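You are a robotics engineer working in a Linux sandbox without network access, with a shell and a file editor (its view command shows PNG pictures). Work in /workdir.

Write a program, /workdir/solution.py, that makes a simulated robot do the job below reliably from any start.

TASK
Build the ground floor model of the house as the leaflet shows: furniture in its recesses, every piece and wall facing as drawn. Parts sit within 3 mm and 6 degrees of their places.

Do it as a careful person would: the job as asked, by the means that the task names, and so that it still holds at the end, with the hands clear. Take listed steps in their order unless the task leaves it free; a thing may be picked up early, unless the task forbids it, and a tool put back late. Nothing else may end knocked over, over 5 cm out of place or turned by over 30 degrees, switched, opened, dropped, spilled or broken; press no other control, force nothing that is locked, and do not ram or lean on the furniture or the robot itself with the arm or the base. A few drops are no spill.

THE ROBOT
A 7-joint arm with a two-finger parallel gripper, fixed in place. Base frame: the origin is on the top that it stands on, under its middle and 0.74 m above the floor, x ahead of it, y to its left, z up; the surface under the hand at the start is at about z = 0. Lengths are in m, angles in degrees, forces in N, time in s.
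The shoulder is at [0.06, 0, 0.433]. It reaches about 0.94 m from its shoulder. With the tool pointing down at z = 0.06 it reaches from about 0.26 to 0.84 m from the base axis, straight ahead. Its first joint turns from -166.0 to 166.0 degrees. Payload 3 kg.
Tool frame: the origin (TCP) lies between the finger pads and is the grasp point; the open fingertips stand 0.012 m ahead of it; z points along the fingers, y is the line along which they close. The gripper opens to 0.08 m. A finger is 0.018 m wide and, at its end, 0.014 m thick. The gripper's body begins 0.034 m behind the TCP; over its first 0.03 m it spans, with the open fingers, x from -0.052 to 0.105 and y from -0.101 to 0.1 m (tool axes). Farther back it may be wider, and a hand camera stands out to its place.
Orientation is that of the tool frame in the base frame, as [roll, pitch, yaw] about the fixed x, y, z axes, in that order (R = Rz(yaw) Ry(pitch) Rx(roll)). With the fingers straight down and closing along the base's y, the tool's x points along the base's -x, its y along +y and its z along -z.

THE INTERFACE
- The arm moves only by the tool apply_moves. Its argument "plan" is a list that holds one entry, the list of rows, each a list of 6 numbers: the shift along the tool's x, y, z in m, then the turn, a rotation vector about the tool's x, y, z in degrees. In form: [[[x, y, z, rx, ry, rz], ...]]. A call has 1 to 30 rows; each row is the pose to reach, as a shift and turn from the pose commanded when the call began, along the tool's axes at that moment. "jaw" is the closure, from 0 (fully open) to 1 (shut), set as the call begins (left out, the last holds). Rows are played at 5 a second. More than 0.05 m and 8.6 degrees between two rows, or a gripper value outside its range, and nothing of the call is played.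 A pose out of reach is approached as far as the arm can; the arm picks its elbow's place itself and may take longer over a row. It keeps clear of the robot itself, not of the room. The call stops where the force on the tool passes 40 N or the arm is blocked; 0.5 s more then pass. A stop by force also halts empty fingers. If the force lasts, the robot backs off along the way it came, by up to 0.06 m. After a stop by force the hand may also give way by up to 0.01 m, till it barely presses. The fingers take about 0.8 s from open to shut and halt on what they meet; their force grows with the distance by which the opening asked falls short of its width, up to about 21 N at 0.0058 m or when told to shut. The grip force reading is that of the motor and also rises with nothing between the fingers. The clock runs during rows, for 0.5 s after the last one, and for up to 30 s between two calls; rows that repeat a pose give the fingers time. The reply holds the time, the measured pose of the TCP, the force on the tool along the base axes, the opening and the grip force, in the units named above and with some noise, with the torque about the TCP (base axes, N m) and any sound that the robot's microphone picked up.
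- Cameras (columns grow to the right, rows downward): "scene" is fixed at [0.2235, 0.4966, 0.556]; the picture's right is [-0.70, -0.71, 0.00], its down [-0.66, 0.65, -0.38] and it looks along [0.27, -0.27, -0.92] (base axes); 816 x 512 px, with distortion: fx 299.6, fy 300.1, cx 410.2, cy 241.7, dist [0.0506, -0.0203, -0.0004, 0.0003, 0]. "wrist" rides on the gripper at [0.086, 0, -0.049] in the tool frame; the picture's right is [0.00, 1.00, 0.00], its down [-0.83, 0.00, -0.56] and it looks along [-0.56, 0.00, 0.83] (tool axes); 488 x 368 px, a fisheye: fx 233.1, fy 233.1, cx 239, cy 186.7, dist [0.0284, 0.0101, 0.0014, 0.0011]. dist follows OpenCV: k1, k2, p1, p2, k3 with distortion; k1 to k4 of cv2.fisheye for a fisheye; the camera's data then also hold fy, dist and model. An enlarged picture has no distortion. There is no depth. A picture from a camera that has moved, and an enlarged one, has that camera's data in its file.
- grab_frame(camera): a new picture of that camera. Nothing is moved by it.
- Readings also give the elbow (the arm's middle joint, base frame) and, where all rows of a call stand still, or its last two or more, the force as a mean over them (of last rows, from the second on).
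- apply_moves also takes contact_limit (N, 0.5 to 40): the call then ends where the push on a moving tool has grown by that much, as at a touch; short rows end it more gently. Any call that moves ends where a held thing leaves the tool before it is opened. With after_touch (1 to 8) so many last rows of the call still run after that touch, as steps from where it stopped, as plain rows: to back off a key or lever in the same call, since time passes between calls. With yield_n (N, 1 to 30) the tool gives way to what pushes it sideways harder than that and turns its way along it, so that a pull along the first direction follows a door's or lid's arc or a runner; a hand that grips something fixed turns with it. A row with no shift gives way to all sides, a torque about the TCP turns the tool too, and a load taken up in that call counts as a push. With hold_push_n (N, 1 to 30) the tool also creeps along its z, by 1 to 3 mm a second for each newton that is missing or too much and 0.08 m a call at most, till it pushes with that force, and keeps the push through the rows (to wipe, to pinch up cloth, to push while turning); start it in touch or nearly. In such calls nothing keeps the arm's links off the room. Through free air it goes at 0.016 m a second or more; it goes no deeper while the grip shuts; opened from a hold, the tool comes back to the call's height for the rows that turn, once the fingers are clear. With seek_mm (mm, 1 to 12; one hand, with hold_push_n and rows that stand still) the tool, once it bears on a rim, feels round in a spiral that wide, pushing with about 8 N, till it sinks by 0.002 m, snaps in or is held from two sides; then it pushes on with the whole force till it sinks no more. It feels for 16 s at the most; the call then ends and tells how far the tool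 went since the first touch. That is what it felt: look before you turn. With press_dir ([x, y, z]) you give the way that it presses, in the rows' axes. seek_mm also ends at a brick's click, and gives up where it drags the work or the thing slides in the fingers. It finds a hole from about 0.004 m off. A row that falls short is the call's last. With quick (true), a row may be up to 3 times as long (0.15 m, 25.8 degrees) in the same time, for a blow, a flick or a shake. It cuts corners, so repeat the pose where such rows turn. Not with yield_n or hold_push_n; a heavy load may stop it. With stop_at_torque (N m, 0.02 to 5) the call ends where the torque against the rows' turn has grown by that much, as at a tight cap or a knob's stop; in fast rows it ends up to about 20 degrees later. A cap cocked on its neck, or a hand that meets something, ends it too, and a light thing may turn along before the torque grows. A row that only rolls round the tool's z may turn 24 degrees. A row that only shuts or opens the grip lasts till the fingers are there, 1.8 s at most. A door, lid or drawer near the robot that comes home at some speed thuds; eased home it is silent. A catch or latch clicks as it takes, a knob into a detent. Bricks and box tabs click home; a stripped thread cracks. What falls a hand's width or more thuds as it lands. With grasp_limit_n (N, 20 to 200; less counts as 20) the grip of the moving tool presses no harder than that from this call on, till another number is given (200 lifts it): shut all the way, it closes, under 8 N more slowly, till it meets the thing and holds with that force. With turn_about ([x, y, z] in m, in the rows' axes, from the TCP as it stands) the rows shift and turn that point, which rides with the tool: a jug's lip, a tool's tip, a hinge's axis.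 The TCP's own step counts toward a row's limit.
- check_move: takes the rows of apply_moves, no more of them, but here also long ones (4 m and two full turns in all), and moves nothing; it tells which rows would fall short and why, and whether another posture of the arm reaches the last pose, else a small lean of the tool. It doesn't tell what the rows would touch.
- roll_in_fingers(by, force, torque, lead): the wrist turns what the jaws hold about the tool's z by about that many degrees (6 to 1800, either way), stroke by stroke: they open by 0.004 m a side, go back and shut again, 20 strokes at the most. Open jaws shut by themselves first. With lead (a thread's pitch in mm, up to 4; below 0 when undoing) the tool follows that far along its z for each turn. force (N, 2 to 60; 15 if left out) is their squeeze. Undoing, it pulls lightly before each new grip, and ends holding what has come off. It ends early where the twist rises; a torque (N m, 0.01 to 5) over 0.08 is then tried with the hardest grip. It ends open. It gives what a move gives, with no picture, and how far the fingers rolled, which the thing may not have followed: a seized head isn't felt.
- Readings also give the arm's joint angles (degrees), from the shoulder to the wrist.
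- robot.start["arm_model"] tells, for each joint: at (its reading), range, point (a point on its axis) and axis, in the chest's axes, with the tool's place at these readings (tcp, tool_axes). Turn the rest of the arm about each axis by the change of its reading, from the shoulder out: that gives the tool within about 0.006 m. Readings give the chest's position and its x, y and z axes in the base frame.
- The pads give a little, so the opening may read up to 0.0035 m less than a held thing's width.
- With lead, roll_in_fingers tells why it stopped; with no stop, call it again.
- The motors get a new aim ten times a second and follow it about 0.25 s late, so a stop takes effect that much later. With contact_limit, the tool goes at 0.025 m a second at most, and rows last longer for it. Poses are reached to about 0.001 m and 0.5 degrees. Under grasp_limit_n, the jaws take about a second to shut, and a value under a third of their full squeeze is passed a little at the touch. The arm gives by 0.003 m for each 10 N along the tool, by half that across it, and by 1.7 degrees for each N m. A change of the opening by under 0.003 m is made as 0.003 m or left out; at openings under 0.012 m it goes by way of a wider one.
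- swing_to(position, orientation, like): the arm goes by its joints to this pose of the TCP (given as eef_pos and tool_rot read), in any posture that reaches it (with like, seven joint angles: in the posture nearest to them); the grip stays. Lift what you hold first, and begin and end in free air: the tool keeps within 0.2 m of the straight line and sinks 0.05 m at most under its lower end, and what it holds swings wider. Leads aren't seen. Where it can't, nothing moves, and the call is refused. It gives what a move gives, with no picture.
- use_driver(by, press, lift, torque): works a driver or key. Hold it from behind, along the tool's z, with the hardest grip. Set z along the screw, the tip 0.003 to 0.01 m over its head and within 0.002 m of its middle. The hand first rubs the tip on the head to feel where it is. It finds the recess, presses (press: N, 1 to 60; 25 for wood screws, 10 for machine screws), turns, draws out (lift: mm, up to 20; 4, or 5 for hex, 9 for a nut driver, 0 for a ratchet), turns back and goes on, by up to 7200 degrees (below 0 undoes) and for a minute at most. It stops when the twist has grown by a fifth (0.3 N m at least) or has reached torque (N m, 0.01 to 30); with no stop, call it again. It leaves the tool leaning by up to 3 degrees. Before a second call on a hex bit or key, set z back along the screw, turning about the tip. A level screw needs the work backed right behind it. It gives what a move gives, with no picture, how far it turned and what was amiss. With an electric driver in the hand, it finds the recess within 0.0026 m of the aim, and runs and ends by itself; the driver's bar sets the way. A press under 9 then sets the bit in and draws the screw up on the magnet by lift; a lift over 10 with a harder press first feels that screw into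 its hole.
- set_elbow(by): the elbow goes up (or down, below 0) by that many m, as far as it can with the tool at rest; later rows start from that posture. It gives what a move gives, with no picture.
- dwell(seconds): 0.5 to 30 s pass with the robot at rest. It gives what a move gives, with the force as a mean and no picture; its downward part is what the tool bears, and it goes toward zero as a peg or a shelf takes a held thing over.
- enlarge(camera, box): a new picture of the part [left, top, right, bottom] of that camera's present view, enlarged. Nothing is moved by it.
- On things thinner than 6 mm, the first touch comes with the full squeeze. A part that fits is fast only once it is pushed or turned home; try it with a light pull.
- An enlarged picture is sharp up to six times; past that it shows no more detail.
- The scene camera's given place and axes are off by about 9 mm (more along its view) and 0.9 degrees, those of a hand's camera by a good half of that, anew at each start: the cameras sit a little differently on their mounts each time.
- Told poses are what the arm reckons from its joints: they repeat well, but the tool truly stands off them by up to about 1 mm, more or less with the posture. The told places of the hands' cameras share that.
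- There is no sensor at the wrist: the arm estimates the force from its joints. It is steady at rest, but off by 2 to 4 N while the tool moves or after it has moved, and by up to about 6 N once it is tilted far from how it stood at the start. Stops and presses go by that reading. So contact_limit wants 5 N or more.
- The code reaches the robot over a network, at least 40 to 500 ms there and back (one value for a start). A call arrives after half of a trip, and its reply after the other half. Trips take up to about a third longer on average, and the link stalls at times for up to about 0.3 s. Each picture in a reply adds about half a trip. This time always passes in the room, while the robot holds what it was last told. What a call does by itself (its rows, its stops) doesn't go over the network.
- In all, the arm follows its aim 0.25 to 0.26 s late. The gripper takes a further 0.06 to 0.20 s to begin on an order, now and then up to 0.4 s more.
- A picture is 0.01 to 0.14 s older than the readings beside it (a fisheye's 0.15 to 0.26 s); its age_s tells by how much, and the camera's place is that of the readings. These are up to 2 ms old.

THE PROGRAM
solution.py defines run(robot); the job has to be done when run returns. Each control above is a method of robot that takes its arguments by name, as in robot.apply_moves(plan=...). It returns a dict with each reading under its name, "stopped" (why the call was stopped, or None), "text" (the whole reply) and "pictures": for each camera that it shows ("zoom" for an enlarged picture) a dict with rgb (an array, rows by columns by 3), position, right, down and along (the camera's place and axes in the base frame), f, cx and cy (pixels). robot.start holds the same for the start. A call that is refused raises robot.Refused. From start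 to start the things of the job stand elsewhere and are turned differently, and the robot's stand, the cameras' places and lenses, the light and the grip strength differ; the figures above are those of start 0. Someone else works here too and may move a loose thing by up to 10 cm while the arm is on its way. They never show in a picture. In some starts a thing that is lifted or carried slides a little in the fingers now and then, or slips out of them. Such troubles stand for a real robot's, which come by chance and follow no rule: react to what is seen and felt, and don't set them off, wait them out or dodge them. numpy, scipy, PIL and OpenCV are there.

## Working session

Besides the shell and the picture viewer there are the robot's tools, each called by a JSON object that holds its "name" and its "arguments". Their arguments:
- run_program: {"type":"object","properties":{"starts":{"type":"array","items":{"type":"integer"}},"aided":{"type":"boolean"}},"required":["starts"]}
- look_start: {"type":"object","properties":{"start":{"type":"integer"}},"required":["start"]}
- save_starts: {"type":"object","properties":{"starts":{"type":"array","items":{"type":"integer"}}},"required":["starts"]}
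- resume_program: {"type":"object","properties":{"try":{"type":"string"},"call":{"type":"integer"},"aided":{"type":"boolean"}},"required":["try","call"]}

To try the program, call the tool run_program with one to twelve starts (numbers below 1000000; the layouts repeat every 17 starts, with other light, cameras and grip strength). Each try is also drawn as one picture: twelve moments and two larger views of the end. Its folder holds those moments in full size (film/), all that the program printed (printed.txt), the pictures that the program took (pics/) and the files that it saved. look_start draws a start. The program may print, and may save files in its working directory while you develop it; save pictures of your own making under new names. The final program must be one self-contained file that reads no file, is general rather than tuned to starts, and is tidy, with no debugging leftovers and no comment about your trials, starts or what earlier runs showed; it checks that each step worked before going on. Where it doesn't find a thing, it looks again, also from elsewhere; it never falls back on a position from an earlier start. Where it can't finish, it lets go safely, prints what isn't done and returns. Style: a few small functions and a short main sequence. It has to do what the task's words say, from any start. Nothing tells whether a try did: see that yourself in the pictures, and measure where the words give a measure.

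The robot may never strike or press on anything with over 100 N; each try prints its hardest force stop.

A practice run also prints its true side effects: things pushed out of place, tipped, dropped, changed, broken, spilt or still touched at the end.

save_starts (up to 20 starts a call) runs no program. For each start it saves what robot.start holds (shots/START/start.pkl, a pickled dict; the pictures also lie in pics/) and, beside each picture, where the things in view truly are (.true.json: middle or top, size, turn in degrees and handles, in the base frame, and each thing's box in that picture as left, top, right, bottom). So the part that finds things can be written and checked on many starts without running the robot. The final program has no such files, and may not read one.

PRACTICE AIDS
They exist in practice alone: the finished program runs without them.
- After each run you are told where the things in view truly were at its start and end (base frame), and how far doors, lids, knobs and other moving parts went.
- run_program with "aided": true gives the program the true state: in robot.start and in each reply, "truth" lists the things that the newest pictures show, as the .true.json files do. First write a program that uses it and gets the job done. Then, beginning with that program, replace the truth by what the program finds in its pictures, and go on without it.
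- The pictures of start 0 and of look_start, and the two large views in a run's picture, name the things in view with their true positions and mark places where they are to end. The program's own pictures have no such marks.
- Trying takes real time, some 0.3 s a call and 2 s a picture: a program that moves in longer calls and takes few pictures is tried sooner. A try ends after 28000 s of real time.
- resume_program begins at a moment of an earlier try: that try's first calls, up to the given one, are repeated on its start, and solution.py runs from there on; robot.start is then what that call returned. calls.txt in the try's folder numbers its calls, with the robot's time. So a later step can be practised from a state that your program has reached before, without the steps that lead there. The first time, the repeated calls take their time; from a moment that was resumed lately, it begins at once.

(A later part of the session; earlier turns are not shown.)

```bash
cd /workdir && cat src/70_gripping.py
```

```text
# ---------------------------------------------------------------- choosing a grip

UP, HOVER, SHUT, TIGHT, LEAN = np.array([0, 0, 1.0]), 0.08, 0.002, 0.0007, 1.5
# A grip's `entry` and `pose` are those of the tool, seen from the part, before and after the fingers have closed.
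Grip = collections.namedtuple('Grip', 'entry pose width opening area middle')
Plan = collections.namedtuple('Plan', 'cost grip goal final way_in way_up way_out', defaults=[np.inf] + [None] * 6)


def relief_of(shape, axis, start, end):
    """A function that tells, for points, how far a slice of the shape reaches both ways along the axis."""
    others, cell = [a for a in range(3) if a != axis], 0.5 * MM
    origin = shape.middle - shape.size / 2 - 0.06
    relief = np.full((2, *((shape.size[others] + 0.12) / cell).astype(int) + 2), -1.0)
    for low, high in zip(shape.low, shape.high):
        (u0, v0), (u1, v1) = (np.round((corner - origin)[others] / cell).astype(int) for corner in (low, high))
        near, far = max(low[axis], start), min(high[axis], end)
        if far > near + 1e-6:
            relief[:, u0:u1, v0:v1] = np.maximum(relief[:, u0:u1, v0:v1], [[[far]], [[-near]]])
    return lambda points: relief[(slice(None), *((points - origin)[..., others] / cell).astype(int).transpose(2, 0, 1))]


def grips_across(shape, axis, start=-1, end=1):
    """Grips that close along this axis on a slice of the shape, in batches. Their area is what both pads touch."""
    relief = relief_of(shape, axis, start, end)
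    beside = relief_of(shape, axis, start - 0.016, start), relief_of(shape, axis, end, end + 0.016)
    finger = grid(np.arange(-10, 11, 2), [0], np.arange(-33, 14, 2)) * MM
    pad = (abs(finger[:, 0]) < 0.009) & (abs(finger[:, 2] - 0.002) < 0.01)
    steps = np.select([shape.size < 0.01, shape.size > 0.15], [0.001, 0.006], 0.002)
    counts = ((shape.size / 2 + 0.012) / steps).astype(int) * (np.arange(3) != axis)
    places = shape.middle + grid(*[np.arange(-n, n + 1) for n in counts]) * steps
    for turn in frame(turn=[(0, 0, -90), (0, 0, 0), (90, 0, 0)][axis]) @ turned('y', np.arange(0, 360, 7.5)):
        points = places[:, None] + apply(turn, finger)
        faces = relief(points)
        outer = faces.max(2)
        touch = (faces > outer[..., None] - 1.2 * MM).all(0) & pad
        width, count = outer.sum(0), touch.sum(1)
        fine = (width > 0.004) & (width < 0.07) & (count >= 5)
        fine[fine] = np.max([other(points[fine])[0] for other in beside], (0, 2)) < -0.5
        poses, middles = frame(places[fine]) @ turn, (points * touch[..., None]).sum(1)[fine] / count[fine, None]
        poses[:, axis, 3] = middles[:, axis] = (outer[0] - outer[1])[fine] / 2
        for roll in turned('z', [0, 180]):
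            yield Grip(*[poses @ roll] * 2, width[fine], width[fine] + 0.007, count[fine] * 4 * MM ** 2, middles)


@functools.lru_cache(1)
def grips_of(name):
    """Grips across the whole part and, to stand a fallen wall up, with a finger in a door or window."""
    shape = SHAPES[name]
    openings = [np.multiply(span, MM) for colour, *span in shape.blocks if not colour and span[1] - span[0] > 20]
    jambs = [-1, *[x for span in openings for x in span[:2]], 1]
    slices = {(axis, -1, 1) for axis in range(3)} | {(0, *pair) for pair in zip(jambs[::2], jambs[1::2])}
    slices |= {cut for span in openings for cut in ((2, -1, span[4]), (2, span[5], 1))}
    return Grip(*joined(part for cut in sorted(slices) for part in grips_across(shape, *cut)))


def skewed(grips, T):
    """Grips that come in askew, so that the part at T turns on the table as the fingers close."""
    skew = RANDOM.choice([-45, -35, -25, -15, 15, 25, 35, 45], len(grips.width))
    opening = (grips.width + 0.018 * np.sin(np.radians(abs(skew)))) / np.cos(np.radians(skew)) + 0.009
    poses = frame(grips.middle, np.outer(skew, T[2, :3])) @ frame(-grips.middle) @ grips.pose
    skewed_grips = grips._replace(entry=poses, opening=np.ceil(opening * 500) / 500, area=grips.area * 4 / abs(skew))
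    return Grip(*(values[opening < 0.078] for values in skewed_grips))


def hands_at(tools, openings):
    hands = {opening: boxes(*HAND, *fingers(opening)) for opening in set(openings)}
    return tools[:, None] @ np.reshape([hands[opening] for opening in openings], (-1, len(HAND) + 6, 4, 4))


def posture_cost(bench, tools, obstacles):
    """How strained the arm is with the tool in these poses; infinite where it can't be there."""
    joints, spare = bench.arm.solve(tools)
    clear = clearance(bench.arm.limbs(joints), obstacles, 0.007) > 0.006
    return np.where(clear & (spare > 3), 15 / np.maximum(spare, 3) + abs(joints[:, 4]) / 40, np.inf)


def awkwardness(bench, name, tools, openings):
    """A cost for having the open hand round the part in these poses."""
    obstacles, cost = bench.obstacles(name), np.full(len(tools), np.inf)
    gaps = clearance(hands_at(tools, openings), obstacles, 0.006)
    fine = gaps > TIGHT
    if fine.any():
        cost[fine] = 0.012 / gaps[fine] - 2 + posture_cost(bench, tools[fine], obstacles)
    return cost


def free_way(bench, name, T, tool, opening, loaded):
    """The best straight way for the tool from the part at T into free air, with the part or without; or None.

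    A fallen part may have shifted what lies round it, so in the end only the hand has to keep clear.
    """
    part, others = T @ SHAPES[name].boxes, bench.obstacles(name)
    usual, upward = (UP if loaded else -tool[:3, 2])[None], WAYS[WAYS[:, 2] > 0.25]
    for ways, mind_load in [(usual, loaded), (upward, loaded)] + [(upward, False)] * (loaded and name in bench.fallen):
        shifts = frame(ways[:, None] * np.arange(6, 51, 4)[:, None] * MM).reshape(-1, 1, 4, 4)
        gaps = clearance(shifts @ hands_at(tool[None], [opening]), others if loaded else np.r_[others, part], 0.006)
        if mind_load:
            gaps = np.minimum(gaps, clearance(shifts @ part, others, 0.006) - clearance(part[None], others, 0) + 0.003)
        gaps = gaps.reshape(len(ways), -1).min(1)
        cost = 4 * norm(ways - usual, axis=1) + 0.012 / np.maximum(gaps, MM)
        cost += posture_cost(bench, frame(ways * 0.05) @ tool, others)
        cost[gaps < TIGHT] = np.inf
        if np.isfinite(cost.min()):
            return ways[cost.argmin()] * 0.05
    return None


def grip_costs(shape, grips, T, goal, final):
    """A cost for each grip by how firm it is and how far it leans; infinite if it takes the hand into the table."""
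    tools = T @ grips.entry, goal @ grips.pose
    taking, leaving = np.degrees(np.arccos(np.clip([-tool[:, 2, 2] for tool in tools], -1, 1)))
    hand = boxes(*HAND, *fingers(0.01))[:, :3].transpose(1, 0, 2).reshape(3, -1)
    heights = [(tool[:, 2, :3] @ hand).reshape(len(tool), -1, 4) for tool in tools]
    lowest = np.min([tool[:, 2, 3] + (h[..., 3] - abs(h[..., :3]).sum(2)).min(1) for tool, h in zip(tools, heights)], 0)
    lever = norm(((grips.middle - shape.middle) @ goal[:3, :3].T)[:, :2], axis=1)
    reach = (shape.middle - grips.pose[:, :3, 3]) * grips.pose[:, :3, 0] + abs(grips.pose[:, :3, 0]) * shape.size / 2
    unseen = np.maximum(0, reach.sum(1) - CAMERA[0, 3])
    firmness = 400 * MM ** 2 / grips.area + norm(grips.middle - grips.pose[:, :3, 3], axis=1) / 0.004 + lever / 0.01
    low = ((shape.middle - grips.pose[:, :3, 3]) @ goal[:3, :3].T)[:, 2] / 0.03
    lean = (taking / 30) ** 2
    lean += leaving / 8 + (leaving / 30) ** 2 + unseen / 0.004 if final else 5 + (leaving / 40) ** 2
    firmness += 3 * final * np.maximum(firmness - 10, 0)
    return np.where((np.maximum(taking, leaving) < 80) & (lowest > 0.5 * MM), firmness + low + lean, np.inf)


def best_plan(bench, name, T, grips, goals, final=False, best=Plan()):
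    """Improves on the best plan so far for the part at T. The goals are all at one height and the same way up."""
    shape = SHAPES[name]
    if not len(goals) or best.cost < 3:
        return best
    cost = np.concatenate([grip_costs(shape, Grip(*(values[i:i + 20000] for values in grips)), T, goals[0], final)
                           for i in range(0, len(grips.width), 20000)])
    cost += RANDOM.uniform(0, 0.01 + bench.tries[name] / 4, len(cost))
    for pose in bench.failed[name]:
        cost += 4 * ((grips.pose[:, :3, :3] * pose[:3, :3]).sum((1, 2)) > 1 + 2 * np.cos(np.radians(12)))
    order = np.argsort(cost)
    for batch in np.array_split(order, len(order) // 400 + 1):
        batch = batch[cost[batch] < best.cost - 1]
        if not len(batch):
            break
        gaps = clearance(hands_at(grips.entry[batch], grips.opening[batch] + 0.003), shape.boxes, 0.004)
        batch, gaps = batch[gaps > TIGHT], gaps[gaps > TIGHT]
        taking = cost[batch] + 0.012 / gaps - 3 + awkwardness(bench, name, T @ grips.entry[batch], grips.opening[batch])
        kept = np.argsort(taking)[:min((taking < best.cost).sum(), 800 // len(goals))]
        batch, taking = batch[kept], taking[kept]
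        total = taking + [awkwardness(bench, name, goal @ grips.pose[batch], grips.opening[batch]) for goal in goals]
        for i in np.argsort(total.min(0))[:12]:
            if total[:, i].min() < best.cost:
                grip, goal = Grip(*(values[batch[i]].copy() for values in grips)), goals[total[:, i].argmin()]
                legs = (T, grip.entry, False), (T, grip.entry, True), (goal, grip.pose, False)
                ways = [free_way(bench, name, pose, pose @ tool, grip.opening, loaded) for pose, tool, loaded in legs]
                spare = bench.arm.solve(raised(goal @ grip.pose, HOVER)[None])[1]
                if all(way is not None for way in ways) and spare > 2:
                    best = Plan(total[:, i].min(), grip, inv(bench.poses['base']) @ goal, final, *ways)
    return best


def parking_places(bench, name, rest):
    """Poses of the part on the open table, this way up: for each of twelve headings, the roomiest in easy reach."""
    shape, leaflet, found = SHAPES[name], level(bench.poses['leaflet']), []
    others = np.concatenate([bench.obstacles(name)[1:], *bench.voids])
    places = leaflet @ frame(grid(np.arange(-0.4, 0.41, 0.04), np.arange(-TABLE_DEPTH, -0.1, 0.02), [0]))
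    strain = abs(norm(places[:, :2, 3] - SHOULDER[:2], axis=1) - 0.46)
    for turn in turned('z', np.arange(0, 360, 30)) @ rest @ frame(-shape.middle):
        corners = apply(places @ turn @ shape.hull, CUBE)
        poses = raised(places @ turn, -corners[..., 2].min())
        to_edge = apply(inv(leaflet), corners)[..., 1].min(1) + TABLE_DEPTH
        room = np.minimum(clearance(poses[:, None] @ shape.hull, others, 0.12), 2 * to_edge)
        best = (strain - 3 * room).argmin()
        found += [poses[best]] * (room[best] > 0.035).item()
    return np.array(found)


def plan_for(bench, name):
    """How to bring the part to its place in the house, or else to a spot from where it gets on better."""
    grips, T, upright = grips_of(name), bench.poses[name], parking_places(bench, name, RESTS[0])
    places, sides = twins(name, bench.poses['base'] @ PLACES[name]), RESTS[1:5]
    if 'wall' in name:
        places, sides = places[:1], sides[:2]
    best = best_plan(bench, name, T, grips, places, True)
    stages = [(RESTS[0], (places, True, Plan(best.cost - 7))), *[(side, (upright,)) for side in sides]]
    for rest, onward in stages + [(side, None) for side in sides if name in bench.fallen]:
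        goals = [goal for goal in parking_places(bench, name, rest)
                 if not onward or best_plan(bench, name, goal, grips, *onward).grip]
        for choice in (grips,) if 'wall' in name else (grips, skewed(grips, T)):
            best = best_plan(bench, name, T, choice, goals, False, best)
        if best.grip:
            break
    return best


def plan_to_park(bench):
    """Changes the plan, so that the held part is set upright on the table."""
    grip, goals = bench.plan.grip, parking_places(bench, bench.held, RESTS[0])
    if not len(goals):
        raise Trouble('there is no room to set it down')
    goal = goals[awkwardness(bench, bench.held, goals @ grip.pose, [grip.opening] * len(goals)).argmin()]
    way_out = -0.05 * (goal @ grip.pose)[:3, 2]
    bench.plan = bench.plan._replace(goal=inv(bench.poses['base']) @ goal, final=False, way_out=way_out)
```

```bash
cd /workdir && cat src/50_bench.py src/40_arm.py
```

```text
# ---------------------------------------------------------------- the bench

class Bench:
    """The arm and what it knows of the things round it.

    `held` is the part in the hand and `hold` its pose in the tool frame; `placed` are the parts in the house;
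    `views` are close pictures of parts that have not been touched since; `fallen` are parts that have slipped out;
    `failed` are, for each part, the grips with which a step did not work; `voids` are boxes where no table was felt.
    """

    def __init__(self, robot):
        self.arm, self.poses, self.views, self.tries = Arm(robot), {}, {}, collections.Counter()
        self.taken, self.placed, self.fallen, self.failed = set(), set(), set(), collections.defaultdict(list)
        self.held, self.hold, self.plan, self.voids = None, None, None, []

    def forget(self, name):
        self.poses.pop(name, None)
        self.views.pop(name, None)
        self.placed.discard(name)

    def known(self, *but):
        return [(SHAPES[name], T) for name, T in self.poses.items() if name not in (*but, self.held)]

    def blocks(self, *but):
        """Boxes of all that can hide a thing, but for the named things."""
        found = [STAND] + [T @ shape.boxes for shape, T in self.known(*but)]
        if self.held and self.held not in but:
            found.append(padded(self.arm.pose @ self.hold @ SHAPES[self.held].boxes, 0.0025))
        return np.concatenate(found)

    def house(self):
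        """The shape of the base with the walls that are in it, and the boxes of all else."""
        walls = tuple(name for name in PLACES if name in self.placed and 'wall' in name)
        return house(walls), self.blocks('base', *walls)

    def obstacles(self, *but):
        """Boxes of all that is to be kept clear of, but for the named things and the held one."""
        found = [TABLE_TOP, STAND]
        for name, T in self.poses.items():
            if name == 'leaflet':
                found += [T @ BEHIND_LEAFLET, level(T) @ ROOM_WALL]
            elif name not in (*but, self.held):
                found.append(T @ (SHAPES[name].hull if name == 'base' or 'wall' in name else SHAPES[name].boxes))
        return np.concatenate(found)

    def move_base(self, T):
        shift = T @ inv(self.poses.get('base', T))
        self.poses.update({name: shift @ self.poses[name] for name in self.placed & set(self.poses)}, base=T)

    def gaps(self, joints):
        """How far each piece of the arm and the hand, and the load, keep from everything at these joint angles."""
        hand = boxes(*HAND, *fingers(self.arm.opening))
        if self.held:
            hand = np.concatenate([hand, self.hold @ SHAPES[self.held].hull])
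        pieces = np.concatenate([self.arm.links(joints)[0][:, None] @ hand, self.arm.limbs(joints)], 1)
        return clearance(pieces.reshape(-1, 1, 4, 4), self.obstacles()).reshape(len(joints), -1)

    def route(self, joints):
        """A clear way to these joint angles: straight in the joints, else higher up, else by detours."""
        arm = self.arm
        ends = np.array([arm.joints, joints])
        tools, end_gaps = arm.links(ends)[0], self.gaps(ends).min(0)
        for attempt, margin in enumerate(np.linspace(0.022, 0.005, 120)):
            shifts = RANDOM.uniform(-0.13, 0.13, (2, 3)) * (attempt > 3)
            shifts[:, 2] = np.maximum((0, 0.17, 0.24, 0.34 * (attempt > 16))[attempt % 4] - tools[:, 2, 3], 0)
            over, spare = arm.solve(frame(shifts) @ tools, ends)
            stops = [ends[0], *over, ends[1]]
            way = np.vstack([np.linspace(a, b, int(abs(b - a).max() / 3.5) + 2)[1:] for a, b in zip(stops, stops[1:])
                             if abs(b - a).max() > 0.5] + [ends[1:]])
            if spare.min() > -1 and (self.gaps(way) >= np.minimum(margin, end_gaps - 0.002)).all():
                return way
        return None

    def travel(self, goal):
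        """Takes the tool to this pose by a clear way; tells whether there is one."""
        joints, spare = self.arm.solve(goal[None])
        way = self.route(joints[0]) if spare[0] > 0 else None
        if way is None:
            return False
        if not self.arm.move([*self.arm.links(way)[0][:-1], goal], step=0.048):
            raise Trouble('the arm was stopped on its way')
        if self.gaps(joints).min() > 0.029:
            self.arm.settle_elbow(joints[0])
        return True

    def look(self, target, radius, distance, heading=None, steepness=60, at=None, unlike=()):
        """A picture of a ball round the target, from about this distance, heading and angle above the table.

        It avoids views in which the thing `at` is hidden or, if a wall, edge on, and those like the views `unlike`.
        """
        headings, slopes, lengths, aims, rolls = grid(
            np.arange(-180, 180, 15), np.arange(40, 91, 10), [1, 1.3, 1.7], [0, -18, 18], [0, -45, 45]).T
        eyes = frame(target) @ turned('z', headings + 90) @ turned('x', 90 + slopes)
        eyes = eyes @ frame(np.outer(lengths, [0, 0, -distance]))
        goals = eyes @ turned('z', rolls) @ turned('x', aims) @ inv(CAMERA)
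        cost = abs(slopes - steepness) * 1.5 + 60 * (lengths - 1) + abs(aims) / 2 + abs(rolls) / 2
        if heading is not None:
            cost += abs((headings - heading + 180) % 360 - 180)
        if at and 'wall' in at:
            cost += 300 * np.maximum(0, 0.5 - abs(eyes[:, :3, 2] @ self.poses[at][:3, 1]))
        for view in unlike:
            cost += 500 * np.maximum(0, eyes[:, :3, 2] @ unit(target - view.eye) - 0.5) ** 2
        for batch in np.array_split(np.argsort(cost), 6):
            joints, spare = self.arm.solve(goals[batch])
            cost[batch] += abs(joints - self.arm.joints).max(1) / 8 + abs(joints[:, 4]) / 4
            batch = batch[(spare > 5) & (self.gaps(joints).min(1) > 0.025)]
            if at:
                points, others = apply(self.poses[at], SHAPES[at].corners), self.blocks(at)
                cost[batch] += [150 * hidden(points, eye, others).mean() for eye in eyes[batch, :3, 3]]
            for i in batch[np.argsort(cost[batch])][:8]:
                if self.travel(goals[i]):
                    return self.arm.picture(target + radius * np.r_[eyes[i, :3, :2].T, -eyes[i, :3, :2].T])
        raise Trouble('there is no place to look from')


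# ---------------------------------------------------------------- the arm

def reading(reply):
    T = frame(reply['eef_pos'])
    T[:3, :3] = Rotation.from_euler('xyz', reply['tool_rot'], degrees=True).as_matrix()
    return T


class Arm:
    """Kinematics, clearance and moves. `pose` is the tool's pose, `load` the boxes of what it holds."""

    def __init__(self, robot):
        model = robot.start['arm_model']
        self.robot, self.rest, self.trim, self.lens = robot, reading(robot.start), np.eye(4), Lens()
        self.at, (self.least, self.most) = np.array(model['at']), np.array(model['range']).T
        self.points, self.axes = np.add(model['point'], robot.start['chest position']), unit(np.array(model['axis']))
        self.note(robot.start)

    def note(self, reply):
        self.reply, self.pose, self.joints = reply, reading(reply) @ self.trim, np.array(reply['joint angles'])
        self.opening = reply['grip_width']

    def links(self, joints):
        """Tool poses and the points and axes of the joints, for rows of joint angles."""
        T, points, axes = np.tile(np.eye(4), (len(joints), 1, 1)), [], []
        for point, axis, angle in zip(self.points, self.axes, (joints - self.at).T):
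            points.append(T[:, :3, :3] @ point + T[:, :3, 3])
            axes.append(T[:, :3, :3] @ axis)
            T = T @ frame(point, np.outer(angle, axis)) @ frame(-point)
        return T @ self.rest, np.stack(points, 1), np.stack(axes, 1)

    def solve(self, goals, seed=None):
        """Joint angles for these tool poses, elbow up, and how many degrees they keep from their limits."""
        if seed is None:
            seed = np.tile([0.0, 20, 0, 110, 0, 50, 0], (len(goals), 1))
            seed[:, 0] = np.degrees(np.arctan2(*(goals[:, :2, 3] - 0.2 * goals[:, :2, 2] - SHOULDER[:2]).T[::-1]))
            seed[:, 6] = (turn_of(inv(self.links(seed)[0]) @ goals)[:, 2] + 225) % 360 - 225
        joints = np.array(np.broadcast_to(seed, (len(goals), 7)))
        for round_ in range(24):
            T, points, axes = self.links(joints)
            miss = np.c_[goals[:, :3, 3] - T[:, :3, 3], 0.3 * np.radians(turn_of(goals @ inv(T)))]
            J = np.concatenate([np.cross(axes, T[:, None, :3, 3] - points), 0.3 * axes], 2)
            wish = np.radians(joints * [0, 0, -0.3, 0, 0, 0, 0]) * (round_ < 16)
            left = miss - np.einsum('nj,njk->nk', wish, J)
            push = np.linalg.solve(np.swapaxes(J, 1, 2) @ J + 2e-4 * np.eye(6), left[..., None])
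            step = np.degrees(wish + (J @ push)[..., 0])
            joints += step / np.maximum(1, abs(step).max(1, keepdims=True) / 25)
            joints[:, :6] = np.clip(joints[:, :6], self.least[:6], self.most[:6])
        spare = np.minimum(joints - self.least, self.most - joints) - [0, 0, 0, 24, 0, 0, 0] * (joints < 90)
        return joints, np.where(norm(miss, axis=1) < 0.5 * MM, spare.min(1), -99)

    def limbs(self, joints):
        """Boxes round the wrist and the forearm."""
        _, points, axes = self.links(joints)
        forearm = points[:, 4] - points[:, 3]
        B = np.stack([frame(points[:, 5]), frame(points[:, 4] - forearm * 0.6)], 1)
        B[:, 0, :3, :3] = np.stack([0.056 * axes[:, 6], 0.1 * axes[:, 5], 0.056 * np.cross(axes[:, 5], axes[:, 6])], 2)
        B[:, 1, :3, :3] = np.stack([0.4 * forearm, 0.08 * axes[:, 3], 0.07 * unit(np.cross(forearm, axes[:, 3]))], 2)
        return B

    def move(self, goals, step=0.04, **options):
        """Takes the tool through these poses in rows of `step`; tells whether it got there unstopped."""
        path = [self.pose]
        for goal in np.reshape(goals, (-1, 4, 4)):
            way = inv(path[-1]) @ goal
            count = int(max(norm(way[:3, 3]) / step, norm(turn_of(way)) / min(8, 400 * step))) + 1
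            path += list(between(path[-1], goal, np.arange(1, count + 1) / count))
        path += path[-1:] * 3
        for first in range(0, len(path) - 1, 30):
            rows = inv(path[first]) @ np.array(path[first + 1:first + 31])
            self.note(self.robot.apply_moves(plan=[np.c_[rows[:, :3, 3], turn_of(rows)].tolist()], **options))
            if self.reply['stopped'] or 'stopped in row' in self.reply['text']:
                if 'left the tool' in self.reply['text']:
                    self.grip(0)
                return False
        return norm(self.pose[:3, 3] - path[-1][:3, 3]) < 0.005

    def grip(self, opening):
        jaw = float(np.clip(1 - opening / 0.08, 0, 1))
        self.note(self.robot.apply_moves(plan=[[[0.0] * 6] * 6], jaw=jaw))

    def settle_elbow(self, joints):
        """The arm picks its own posture on the way; brings it back to the planned one."""
        if abs(self.joints - joints).max() > 12:
            try:
                self.note(self.robot.swing_to(position=self.reply['eef_pos'], orientation=self.reply['tool_rot'],
                                              like=joints.tolist()))
                self.note(self.robot.dwell(seconds=0.5))
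            except self.robot.Refused:
                pass

    def picture(self, points):
        """An enlarged picture of the hand camera that takes in these points."""
        wrist = self.robot.start['pictures']['wrist']
        Y = apply(inv(self.pose @ CAMERA @ self.lens.mount), points)
        angle = np.arctan2(norm(Y[:, :2], axis=1), Y[:, 2])[:, None]
        u = unit(Y[:, :2]) * angle * (1 + wrist['dist'][0] * angle ** 2) * wrist['f'] + [wrist['cx'], wrist['cy']]
        size = np.array(wrist['rgb'].shape[1::-1])
        low = np.clip(u.min(0), 0, size - 60)
        high = np.clip(u.max(0), low + 60, size)
        zoom = self.robot.enlarge(camera='wrist', box=[int(v) for v in (*low, *high)])['pictures']['zoom']
        view = View(zoom, self.lens, self.opening)
        self.pose = view.told @ inv(CAMERA)
        self.trim = inv(reading(self.reply)) @ self.pose
        return view
```

```bash
cd /workdir && cat src/80_placing.py src/20_things.py
```

```text
# ---------------------------------------------------------------- taking and placing

def close_up(bench, name, *poses):
    """A picture, from where the hand is, of the part in these poses."""
    shape = SHAPES[name]
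    return bench.arm.picture(apply(np.array(poses) @ shape.hull[0], CUBE * (1 + 0.03 / shape.size)).reshape(-1, 3))


def approach(bench, name):
    """Brings the hand, opened as wide as is safe, before the part and measures its pose once more."""
    shape, grip, T, views = SHAPES[name], bench.plan.grip, bench.poses[name], bench.views.pop(name)
    way = frame(np.outer(np.linspace(0, 1, 14), bench.plan.way_in)) @ T @ grip.entry
    openings = np.minimum(grip.opening + np.array([0.01, 0.005, 0]), 0.08)
    obstacles = np.r_[bench.obstacles(name)[1:], T @ shape.boxes]
    gaps = [clearance(hands_at(way, [opening] * len(way)), obstacles, 0.004).min() for opening in openings]
    bench.arm.grip(openings[(gaps > np.max(gaps) - 1e-5).argmax()])
    if not bench.travel(way[-1]):
        raise Trouble('there is no way to it')
    view, blocks = close_up(bench, name, T), bench.blocks(name)
    seen, quality = fit(shape, T, [view], blocks, (14, 10, 7, 5, 3, 2), (2, 2, 2, 2, 2, 2))
    due, found = apply(np.array([T, seen]), grip.middle[None])[:, 0] - view.eye
    in_view = len(view.edges(shape, T, blocks)[0]) > 0.15 * len(shape.edges)
    if in_view and (quality < 0.25 or norm(np.cross(unit(due), found)) > 0.004):
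        raise Trouble('it has moved')
    bench.poses[name] = fit(shape, T, [view, *views], blocks, (7, 5, 3, 2), (1, 1, 1, 1, 1, 1))[0]


def lift(bench):
    """Lifts the held part clear; if it does not come free, sets it back. A leaning wall would jam in its slot."""
    arm, way, T = bench.arm, bench.plan.way_up, bench.arm.pose @ bench.hold
    lean = np.degrees(np.arctan2(T[2, 1], T[2, 2]))
    if 'wall' in bench.held and 3 < abs(lean) < 15:
        arm.move(T @ turned('x', -lean) @ inv(bench.hold), step=0.004, contact_limit=8)
    start = arm.pose
    arm.move([raised(start, 0.011 if 'wall' in bench.held else 0.003), frame(way) @ start], step=0.008)
    if arm.opening < SHUT:
        raise Trouble('the hand is empty')
    if arm.pose[2, 3] < start[2, 3] + way[2] / 2:
        arm.move(start, step=0.005, contact_limit=6)
        bench.held = None


def take(bench, name):
    """Grips the part as planned and lifts it."""
    approach(bench, name)
    arm, grip, before, opening = bench.arm, bench.plan.grip, bench.arm.pose, bench.arm.opening
    arm.move(bench.poses[name] @ grip.entry, step=0.005, contact_limit=8)
    off = inv(bench.poses[name] @ grip.entry) @ arm.pose
    if norm(off[:3, 3]) < 0.003:
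        arm.grip(0)
        bench.taken.add(name)
        if abs(arm.opening - grip.width) < 0.0045:
            bench.held, bench.hold = name, inv(grip.pose @ frame(off[:3, 3] * [1, 0, 1], turn_of(off) * [0, 1, 0]))
            lift(bench)
    if not bench.held:
        arm.grip(opening)
        arm.move(before, step=0.008)
        raise Trouble('it could not be picked up')


def fit_held(bench, view):
    """Measures how the part sits in the fingers, where it may have slid."""
    arm, shape, blocks = bench.arm, SHAPES[bench.held], bench.blocks(bench.held)
    how = [view], blocks, (14, 10, 7, 5, 3, 2, 2)
    give = np.r_[1, 1, 1, np.where(abs(bench.hold[1, :3]) > 0.7, 1, 0.3)]
    T, quality = fit(shape, arm.pose @ bench.hold, *how, give)
    if quality < 0.62:
        pivots = turned('y', [-24, -16, -10, -5, 0, 5, 10, 16, 24])
        slides = combined(frame(grid([-5, 0, 5], [0], [0, 5, 10, 15]) * MM), pivots)
        slid = [fit(shape, guess, *how, 3 * give) for guess in arm.pose @ slides @ bench.hold]
        T, quality = likeliest(shape, [(T, quality), *slid], [view], blocks, 1.15)
    if quality > 0.3:
        bench.hold = inv(arm.pose) @ T
    elif bench.plan.final:
        raise Trouble('it has slid in the fingers')


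def sight(bench):
    """Measures, in one picture, the held part and, if it is to go into the house, the base."""
    if bench.arm.opening < SHUT:
        raise Trouble('the hand is empty')
    view = close_up(bench, bench.held, bench.arm.pose @ bench.hold, bench.poses['base'] @ bench.plan.goal)
    fit_held(bench, view)
    if bench.plan.final:
        shape, blocks = bench.house() if bench.held in RACKS['cross board'] else (SHAPES['base'], bench.blocks('base'))
        T = level(bench.poses['base'])
        T, quality = fit(shape, T, [view], blocks, (10, 7, 5, 3, 2, 2), (3, 3, 0.1, 0.02, 0.02, 1))
        if quality < 0.3:
            raise Trouble('the base has moved')
        bench.move_base(T)


def over_goal(bench, height, lean=0):
    """The tool's pose that has the held part this high over its goal, with one end lowered by this angle."""
    return raised(bench.poses['base'] @ bench.plan.goal @ turned('y', lean), height) @ inv(bench.hold)


def come_down(bench, goal):
    if not bench.arm.move(goal, step=0.005, contact_limit=7):
        raise Trouble('it met something on the way down')


def steer(bench, goal, point):
    """Comes down to this pose, again if need be, till that point of the held part is right over its mark."""
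    arm, tip = bench.arm, apply(bench.hold, point)
    come_down(bench, raised(goal, 0.002))
    for allowed in (0.3, 0.35, 0.4, 0.5):
        way = frame(apply(goal, tip) - apply(arm.pose, tip))
        arm.move([raised(way @ arm.pose, 0.003), way @ arm.pose])
        if norm((apply(goal, tip) - apply(arm.pose, tip))[:2]) < allowed * MM:
            return


def push_home(bench, aside, depth):
    """Lowers the held part into its place, aiming this far to the side of it."""
    steer(bench, aside @ over_goal(bench, depth + 0.002), np.zeros(3))
    bench.arm.move(raised(bench.arm.pose, -depth - 0.004), step=0.0015, contact_limit=6)


def slide_home(bench, aside, end):
    """Dips one end of a long wall into the groove, slides it to the groove's end and lets the groove guide the rest."""
    arm, outward = bench.arm, end * bench.poses['base'][:3, 0]
    steer(bench, frame(-0.002 * outward) @ aside @ over_goal(bench, 0.012, LEAN * end), np.array([0.113 * end, 0, 0]))
    if arm.move(raised(arm.pose, -0.0055), step=0.0015, contact_limit=6):
        arm.move(frame(0.0032 * outward) @ arm.pose, step=0.001)
        straight = raised(arm.pose @ bench.hold @ turned('y', -LEAN * end), -0.003) @ inv(bench.hold)
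        arm.move([straight, raised(straight, -0.0055)], step=0.0015, contact_limit=6)


def insert(bench):
    """Lowers the held part till it is seated; where it stays on the rim, again a little to the side."""
    arm, name, base = bench.arm, bench.held, bench.poses['base']
    depth = 0.028 if name in RACKS['cross board'] else SHAPES['base'].size[2] - PLACES[name][2, 3]
    end = np.sign((inv(bench.hold) @ CAMERA)[0, 3]) * (name in RACKS['long board'])
    for x, y in ((0, 0), (1, 0), (-1, 0), (0, 1), (0, -1), (1, 1), (-1, -1), (1, -1), (-1, 1), (2, 0), (-2, 0)):
        come_down(bench, over_goal(bench, depth + 0.005 + 0.003 * abs(end), LEAN * end))
        sight(bench)
        if SHAPES['base'].gap(base, bench.poses['base']) > 0.008:
            raise Trouble('the base has moved')
        aside = frame((bench.poses['base'] @ bench.plan.goal)[:3, :2] @ [x, y] * 0.9 * MM)
        if end:
            slide_home(bench, aside, end)
        else:
            push_home(bench, aside, depth)
        if arm.pose[2, 3] < over_goal(bench, min(0.7 * depth, 0.0033))[2, 3]:
            return
        arm.move(raised(arm.pose, 0.008), step=0.004)
    raise Trouble('it does not go in')


def set_down(bench):
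    """Lowers the held part till it bears on the table."""
    if bench.arm.move(over_goal(bench, 0.015), step=0.005, contact_limit=7):
        sight(bench)
        if bench.arm.move([over_goal(bench, 0.006), over_goal(bench, -0.015)], step=0.0015, contact_limit=6):
            bench.voids.append(frame(bench.arm.pose[:3, 3]) @ boxes((-80, 80) * 3))
            raise Trouble('there is no table under it')


def put(bench):
    """Brings the held part to its goal, lets go and draws back."""
    arm, plan = bench.arm, bench.plan
    if not bench.travel(over_goal(bench, HOVER)):
        raise Trouble('there is no way to its place')
    sight(bench)
    (insert if plan.final else set_down)(bench)
    if arm.opening < SHUT:
        raise Trouble('the hand is empty')
    bench.fallen.discard(bench.held)
    bench.poses[bench.held], bench.held = bench.poses['base'] @ plan.goal, None
    arm.grip(max(plan.grip.opening, arm.opening + 0.007))
    arm.move([frame(plan.way_out * share) @ arm.pose for share in (0.1, 0.2, 0.3, 0.4, 0.7, 1)])


def is_seated(bench, name, views):
    """Whether these pictures show the part in its place; if so, it counts as placed."""
    shape, T = SHAPES[name], bench.poses[name]
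    bench.placed.discard(name)
    if norm(T[:3, 3] - (bench.poses['base'] @ PLACES[name])[:3, 3]) > 0.02:
        return False
    base, blocks = bench.poses['base'], bench.blocks(name)
    base = fit(SHAPES['base'], base, views, bench.blocks('base'), (7, 5, 3, 2, 2), (3, 3, 0.5, 0.1, 0.1, 1))[0]
    guesses = [T] + [raised(T, 0.0035) @ turned('y', lean) for lean in (-2, 2) if 'wall' in name]
    expected = best_fit(shape, guesses, views, blocks, (10, 7, 5, 3, 2, 2), (2, 2, 2, 2, 2, 2))
    unbiased = fit(shape, recognise(bench, name, views)[0], views, blocks, (2, 2))
    T, quality = likeliest(shape, [expected, unbiased], views, blocks, 1.7)
    off, corners = inv(twins(name, base @ PLACES[name])) @ T, apply(shape.hull[0], CUBE)
    off = off[norm(turn_of(off), axis=1).argmin()]
    rise = (apply(off, corners) - corners)[:, 2].max() * ('wall' in name)
    if quality > 0.3 and max(norm(off[:3, 3]), rise) < 0.0026 and norm(turn_of(off)) < 4:
        bench.poses[name] = bench.poses['base'] @ PLACES[name]
        bench.views.pop(name, None)
        bench.placed.add(name)
        bench.fallen.discard(name)
    return name in bench.placed


# ---------------------------------------------------------------- the kit, as the leaflet shows it

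def both(colour, x0, x1, *rest):
    return (colour, x0, x1, *rest), (colour, -x1, -x0, *rest)


def hollow(x, y, length, width, z0, z1):
    return None, x - length / 2, x + length / 2, y - width / 2, y + width / 2, z0, z1


def wall(colour, length, height, slots, *openings):
    """Long walls are notched from above, cross walls slotted from below."""
    span = (34.5, 63) if height == 63 else (0, 29)
    return Shape(3, (colour, -length / 2, length / 2, -3, 3, 0, height), *[hollow(x, 0, 7.2, 6, *span) for x in slots],
                 *[(None, x0, x1, -3, 3, z0, z1) for x0, x1, z0, z1 in openings])


def board(*holders):
    blocks = [('board', -120, 120, -125, 125, 0, 8)]
    for x, y, length, width in holders:
        blocks += [('board', *hollow(x, y, length + 10, width + 10, 8, 17)[1:]), hollow(x, y, length, width, 8, 17)]
    return Shape(6, *blocks)


@functools.cache
def rack(name, walls):
    """A board with these walls in their holders, as plain slabs."""
    slabs = [(c, x0, x1, y + y0, y + y1, 8, 8 + z1) for part, y in RACKS[name].items() if part in walls
             for c, x0, x1, y0, y1, _, z1 in SHAPES[part].blocks[:1]]
    return Shape(6, *SHAPES[name].blocks, *slabs)


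@functools.cache
def house(walls):
    """The base with these walls in it. The slots of the cross walls are left out, as the long walls fill them."""
    blocks = list(SHAPES['base'].blocks)
    for name in walls:
        for colour, *span in SHAPES[name].blocks:
            if name in RACKS['long board'] or span[1] - span[0] > 10:
                corners = apply(PLACES[name] @ boxes(span)[0], CUBE) / MM
                blocks.append((colour, *np.c_[corners.min(0), corners.max(0)].round(3).ravel()))
    return Shape(3, *blocks)


# Log brightness, log red/green and log green/blue, each against those of the base's wood.
PAINT = {'base': (0, 0, 0), 'board': (0.1, -0.07, -0.05), 'paper': (0.3, -0.15, -0.23), 'beige': (-0.23, -0.04, -0.09),
         'teak': (-0.5, 0.27, 0.17), 'rug': (-0.85, 0.13, -0.42), 'pane': (-0.25, -0.12, -0.17),
         'cream': (-0.22, -0.04, -0.08), 'steel': (-0.3, -0.12, -0.26), 'grey': (-0.44, -0.14, -0.27),
         'yellow': (-0.05, -0.04, 0.31), 'white': (0.1, -0.12, -0.21), 'red': (-0.45, 0.38, -0.07),
         'green': (-0.4, -0.33, 0.02), 'purple': (-0.6, 0.11, -0.45), 'blue': (-0.4, -0.33, -0.45)}
# How the tone of an upright face differs from its paint, and what is added to that on a face that is turned up.
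SIDE_LIGHT, TOP_LIGHT = np.array([-0.15, 0.05, 0.04]), np.array([0.4, -0.09, -0.09])
# Scales a difference of tones by how much light and shade change it.
SHADE = np.float32([[1.8, 0, 0], [4.5, 9, 0], [1.5, -3.5, 6]])
SHAPES = {
    'base': Shape(3, ('base', -122, 122, -95, 95, 0, 18), *[hollow(0, y, 228, 7.2, 11, 18) for y in (76.1, -8, -76.1)],
                  hollow(66.1, 53.1, 49.6, 29.6, 14, 18), hollow(18.1, 58.1, 21.6, 19.6, 14, 18),
                  hollow(-48, 33.2, 63.6, 39.6, 14, 18), hollow(79, -42, 27.6, 55.6, 14, 18),
                  hollow(-48, -58, 69.6, 21.6, 14, 18)),
    'sofa': Shape(1.5, ('beige', -24, 24, -14, 14, 0, 3), ('beige', -18, 18, -14, 6, 3, 15.7),
                  ('beige', -24, 24, 6, 14, 3, 32.2), *both('beige', 18, 24, -14, 6, 3, 24), rounding=2),
    'table': Shape(1.5, ('rug', -31, 31, -19, 19, 0, 3), ('teak', -28, 28, -15, 15, 24.5, 29.2),
                   *both('teak', 21.8, 25.2, 9.4, 12.6, 3, 24.5), *both('teak', 21.8, 25.2, -12.6, -9.4, 3, 24.5)),
    'cabinet': Shape(1.5, ('teak', -10, 10, -9, 9, 0, 3.1), ('teak', -7.9, 7.9, -6.4, 6.4, 3.1, 57.4),
                     ('pane', -5.6, 5.6, -6.4, -6.3, 7, 28.7), ('pane', -5.6, 5.6, -6.4, -6.3, 32.3, 53.9)),
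    'kitchen': Shape(1.5, ('cream', -34, 34, -10, 10, 0, 3), ('cream', -34, 34, -10, 9, 3, 29.7),
                     ('teak', -34, 34, -10, 10, 29.7, 32.7), ('steel', -6, 18, -6.5, 6.5, 32.6, 32.7),
                     ('steel', -33.9, -13, 8.9, 9, 3.3, 29.7)),
    'staircase': Shape(1.5, ('grey', -13, 13, -27, 27, 0, 3),
                       *[('grey', -13, 13, 9 * k - 27, 9 * k - 18, 3, 11.1 + 8.1 * k) for k in range(6)], rounding=0.5),
    'lounge wall': wall('yellow', 226, 63, (-100, 100), (46, 86, 37, 56)),
    'spine wall': wall('white', 226, 63, (-100, 20, 100), (34, 58, 7, 54)),
    'front door wall': wall('red', 226, 63, (-100, 20, 100), (-76, -24, 37, 56), (36, 60, 7, 54)),
    'kitchen wall': wall('green', 94, 56, (-34, 34), (-12, 12, 0, 45)),
    'patio door wall': wall('purple', 178, 56, (-76, -8, 76), (12, 56.5, 0, 45)),
    'gable wall': wall('blue', 178, 56, (-76, -8, 76), (22, 46, 30, 47)),
    'long board': board(*[(0, y, 228, 7.6) for y in (5, 55, 105)]),
    'cross board': board((0, 5, 96, 7.6), (0, 55, 180, 7.6), (0, 105, 180, 7.6), (-78, -77, 21.6, 19.6)),
    'leaflet': Shape(8, ('paper', -210, 210, 0, 2, 0, 297)),
}
RACKS = {'long board': {'front door wall': 5, 'spine wall': 55, 'lounge wall': 105},
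         'cross board': {'kitchen wall': 5, 'patio door wall': 55, 'gable wall': 105}}
PLACES = {name: frame(np.multiply(place, MM), (0, 0, yaw)) for name, place, yaw in (
    ('sofa', (65.8, 53.1, 14), 0), ('table', (-47.9, 33.1, 14), 0), ('cabinet', (18, 58.1, 14), 0),
    ('kitchen', (-47.8, -58, 14), 0), ('staircase', (79, -42.1, 14), 0),
    ('lounge wall', (0, 76.1, 11), 0), ('spine wall', (0, -8, 11), 0), ('front door wall', (0, -76.1, 11), 0),
    ('kitchen wall', (20, -42, 18), 90), ('patio door wall', (-100, 0, 18), 90), ('gable wall', (100, 0, 18), 90))}
SYMMETRIC = 'table', 'kitchen wall'
# A part that could be taken for a bit of another comes after it.
SEARCH_ORDER = *RACKS['long board'], *RACKS['cross board'], 'table', 'staircase', 'sofa', 'kitchen', 'cabinet'

CAMERA = frame((0.086, 0, -0.049), (0, -34.15, 0)) @ turned('z', 90)
SHOULDER = np.array([0.06, 0, 0.433])
TABLE_TOP = boxes((-1500, 1500, -1500, 1500, -100, -0.7))
# The robot's plate with its foot, the robot's own column, and the pole beside it.
STAND = boxes((-210, 146, -135, 216, 67, 101), (-125, 125, -125, 125, 0, 67), (-100, 135, -95, 95, 100, 130),
              (-70, 130, -75, 75, 130, 245), (100, 156, -45, 45, 100, 170), (-5, 125, -65, 65, 245, 540),
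              (-196, -130, 132, 198, 100, 900))
# Seen from the leaflet's foot: its prop, the wall of the room, and how far the table reaches in front of it.
BEHIND_LEAFLET, ROOM_WALL = boxes((-215, 215, -3, 130, 0, 300)), boxes((-1500, 1500, 190, 400, 0, 1500))
TABLE_DEPTH = 0.54
HAND = ((-22, 22, -102, 102, -50, -34), (-27, 27, -102, 102, -80, -50), (-32, 32, -104, 106, -155, -80),
        (-52, -25, -18, 18, -83, -44), (74, 113, -15, 15, -87, -45), (30, 85, -7, 7, -103, -68),
        (-45, 45, -45, 45, -290, -112))


def fingers(opening, margin=0):
    """Spans of the two fingers, which flare out toward the hand."""
    y, pieces = opening / MM / 2, ((9, 0, 14, -8, 12), (10, 4, 20, -17, -8), (11, 4, 27, -36, -17))
    return [(-w - margin, w + margin, *sorted((side * (y + a - margin), side * (y + b))), z0, z1 + margin)
            for side in (1, -1) for w, a, b, z0, z1 in pieces]
```

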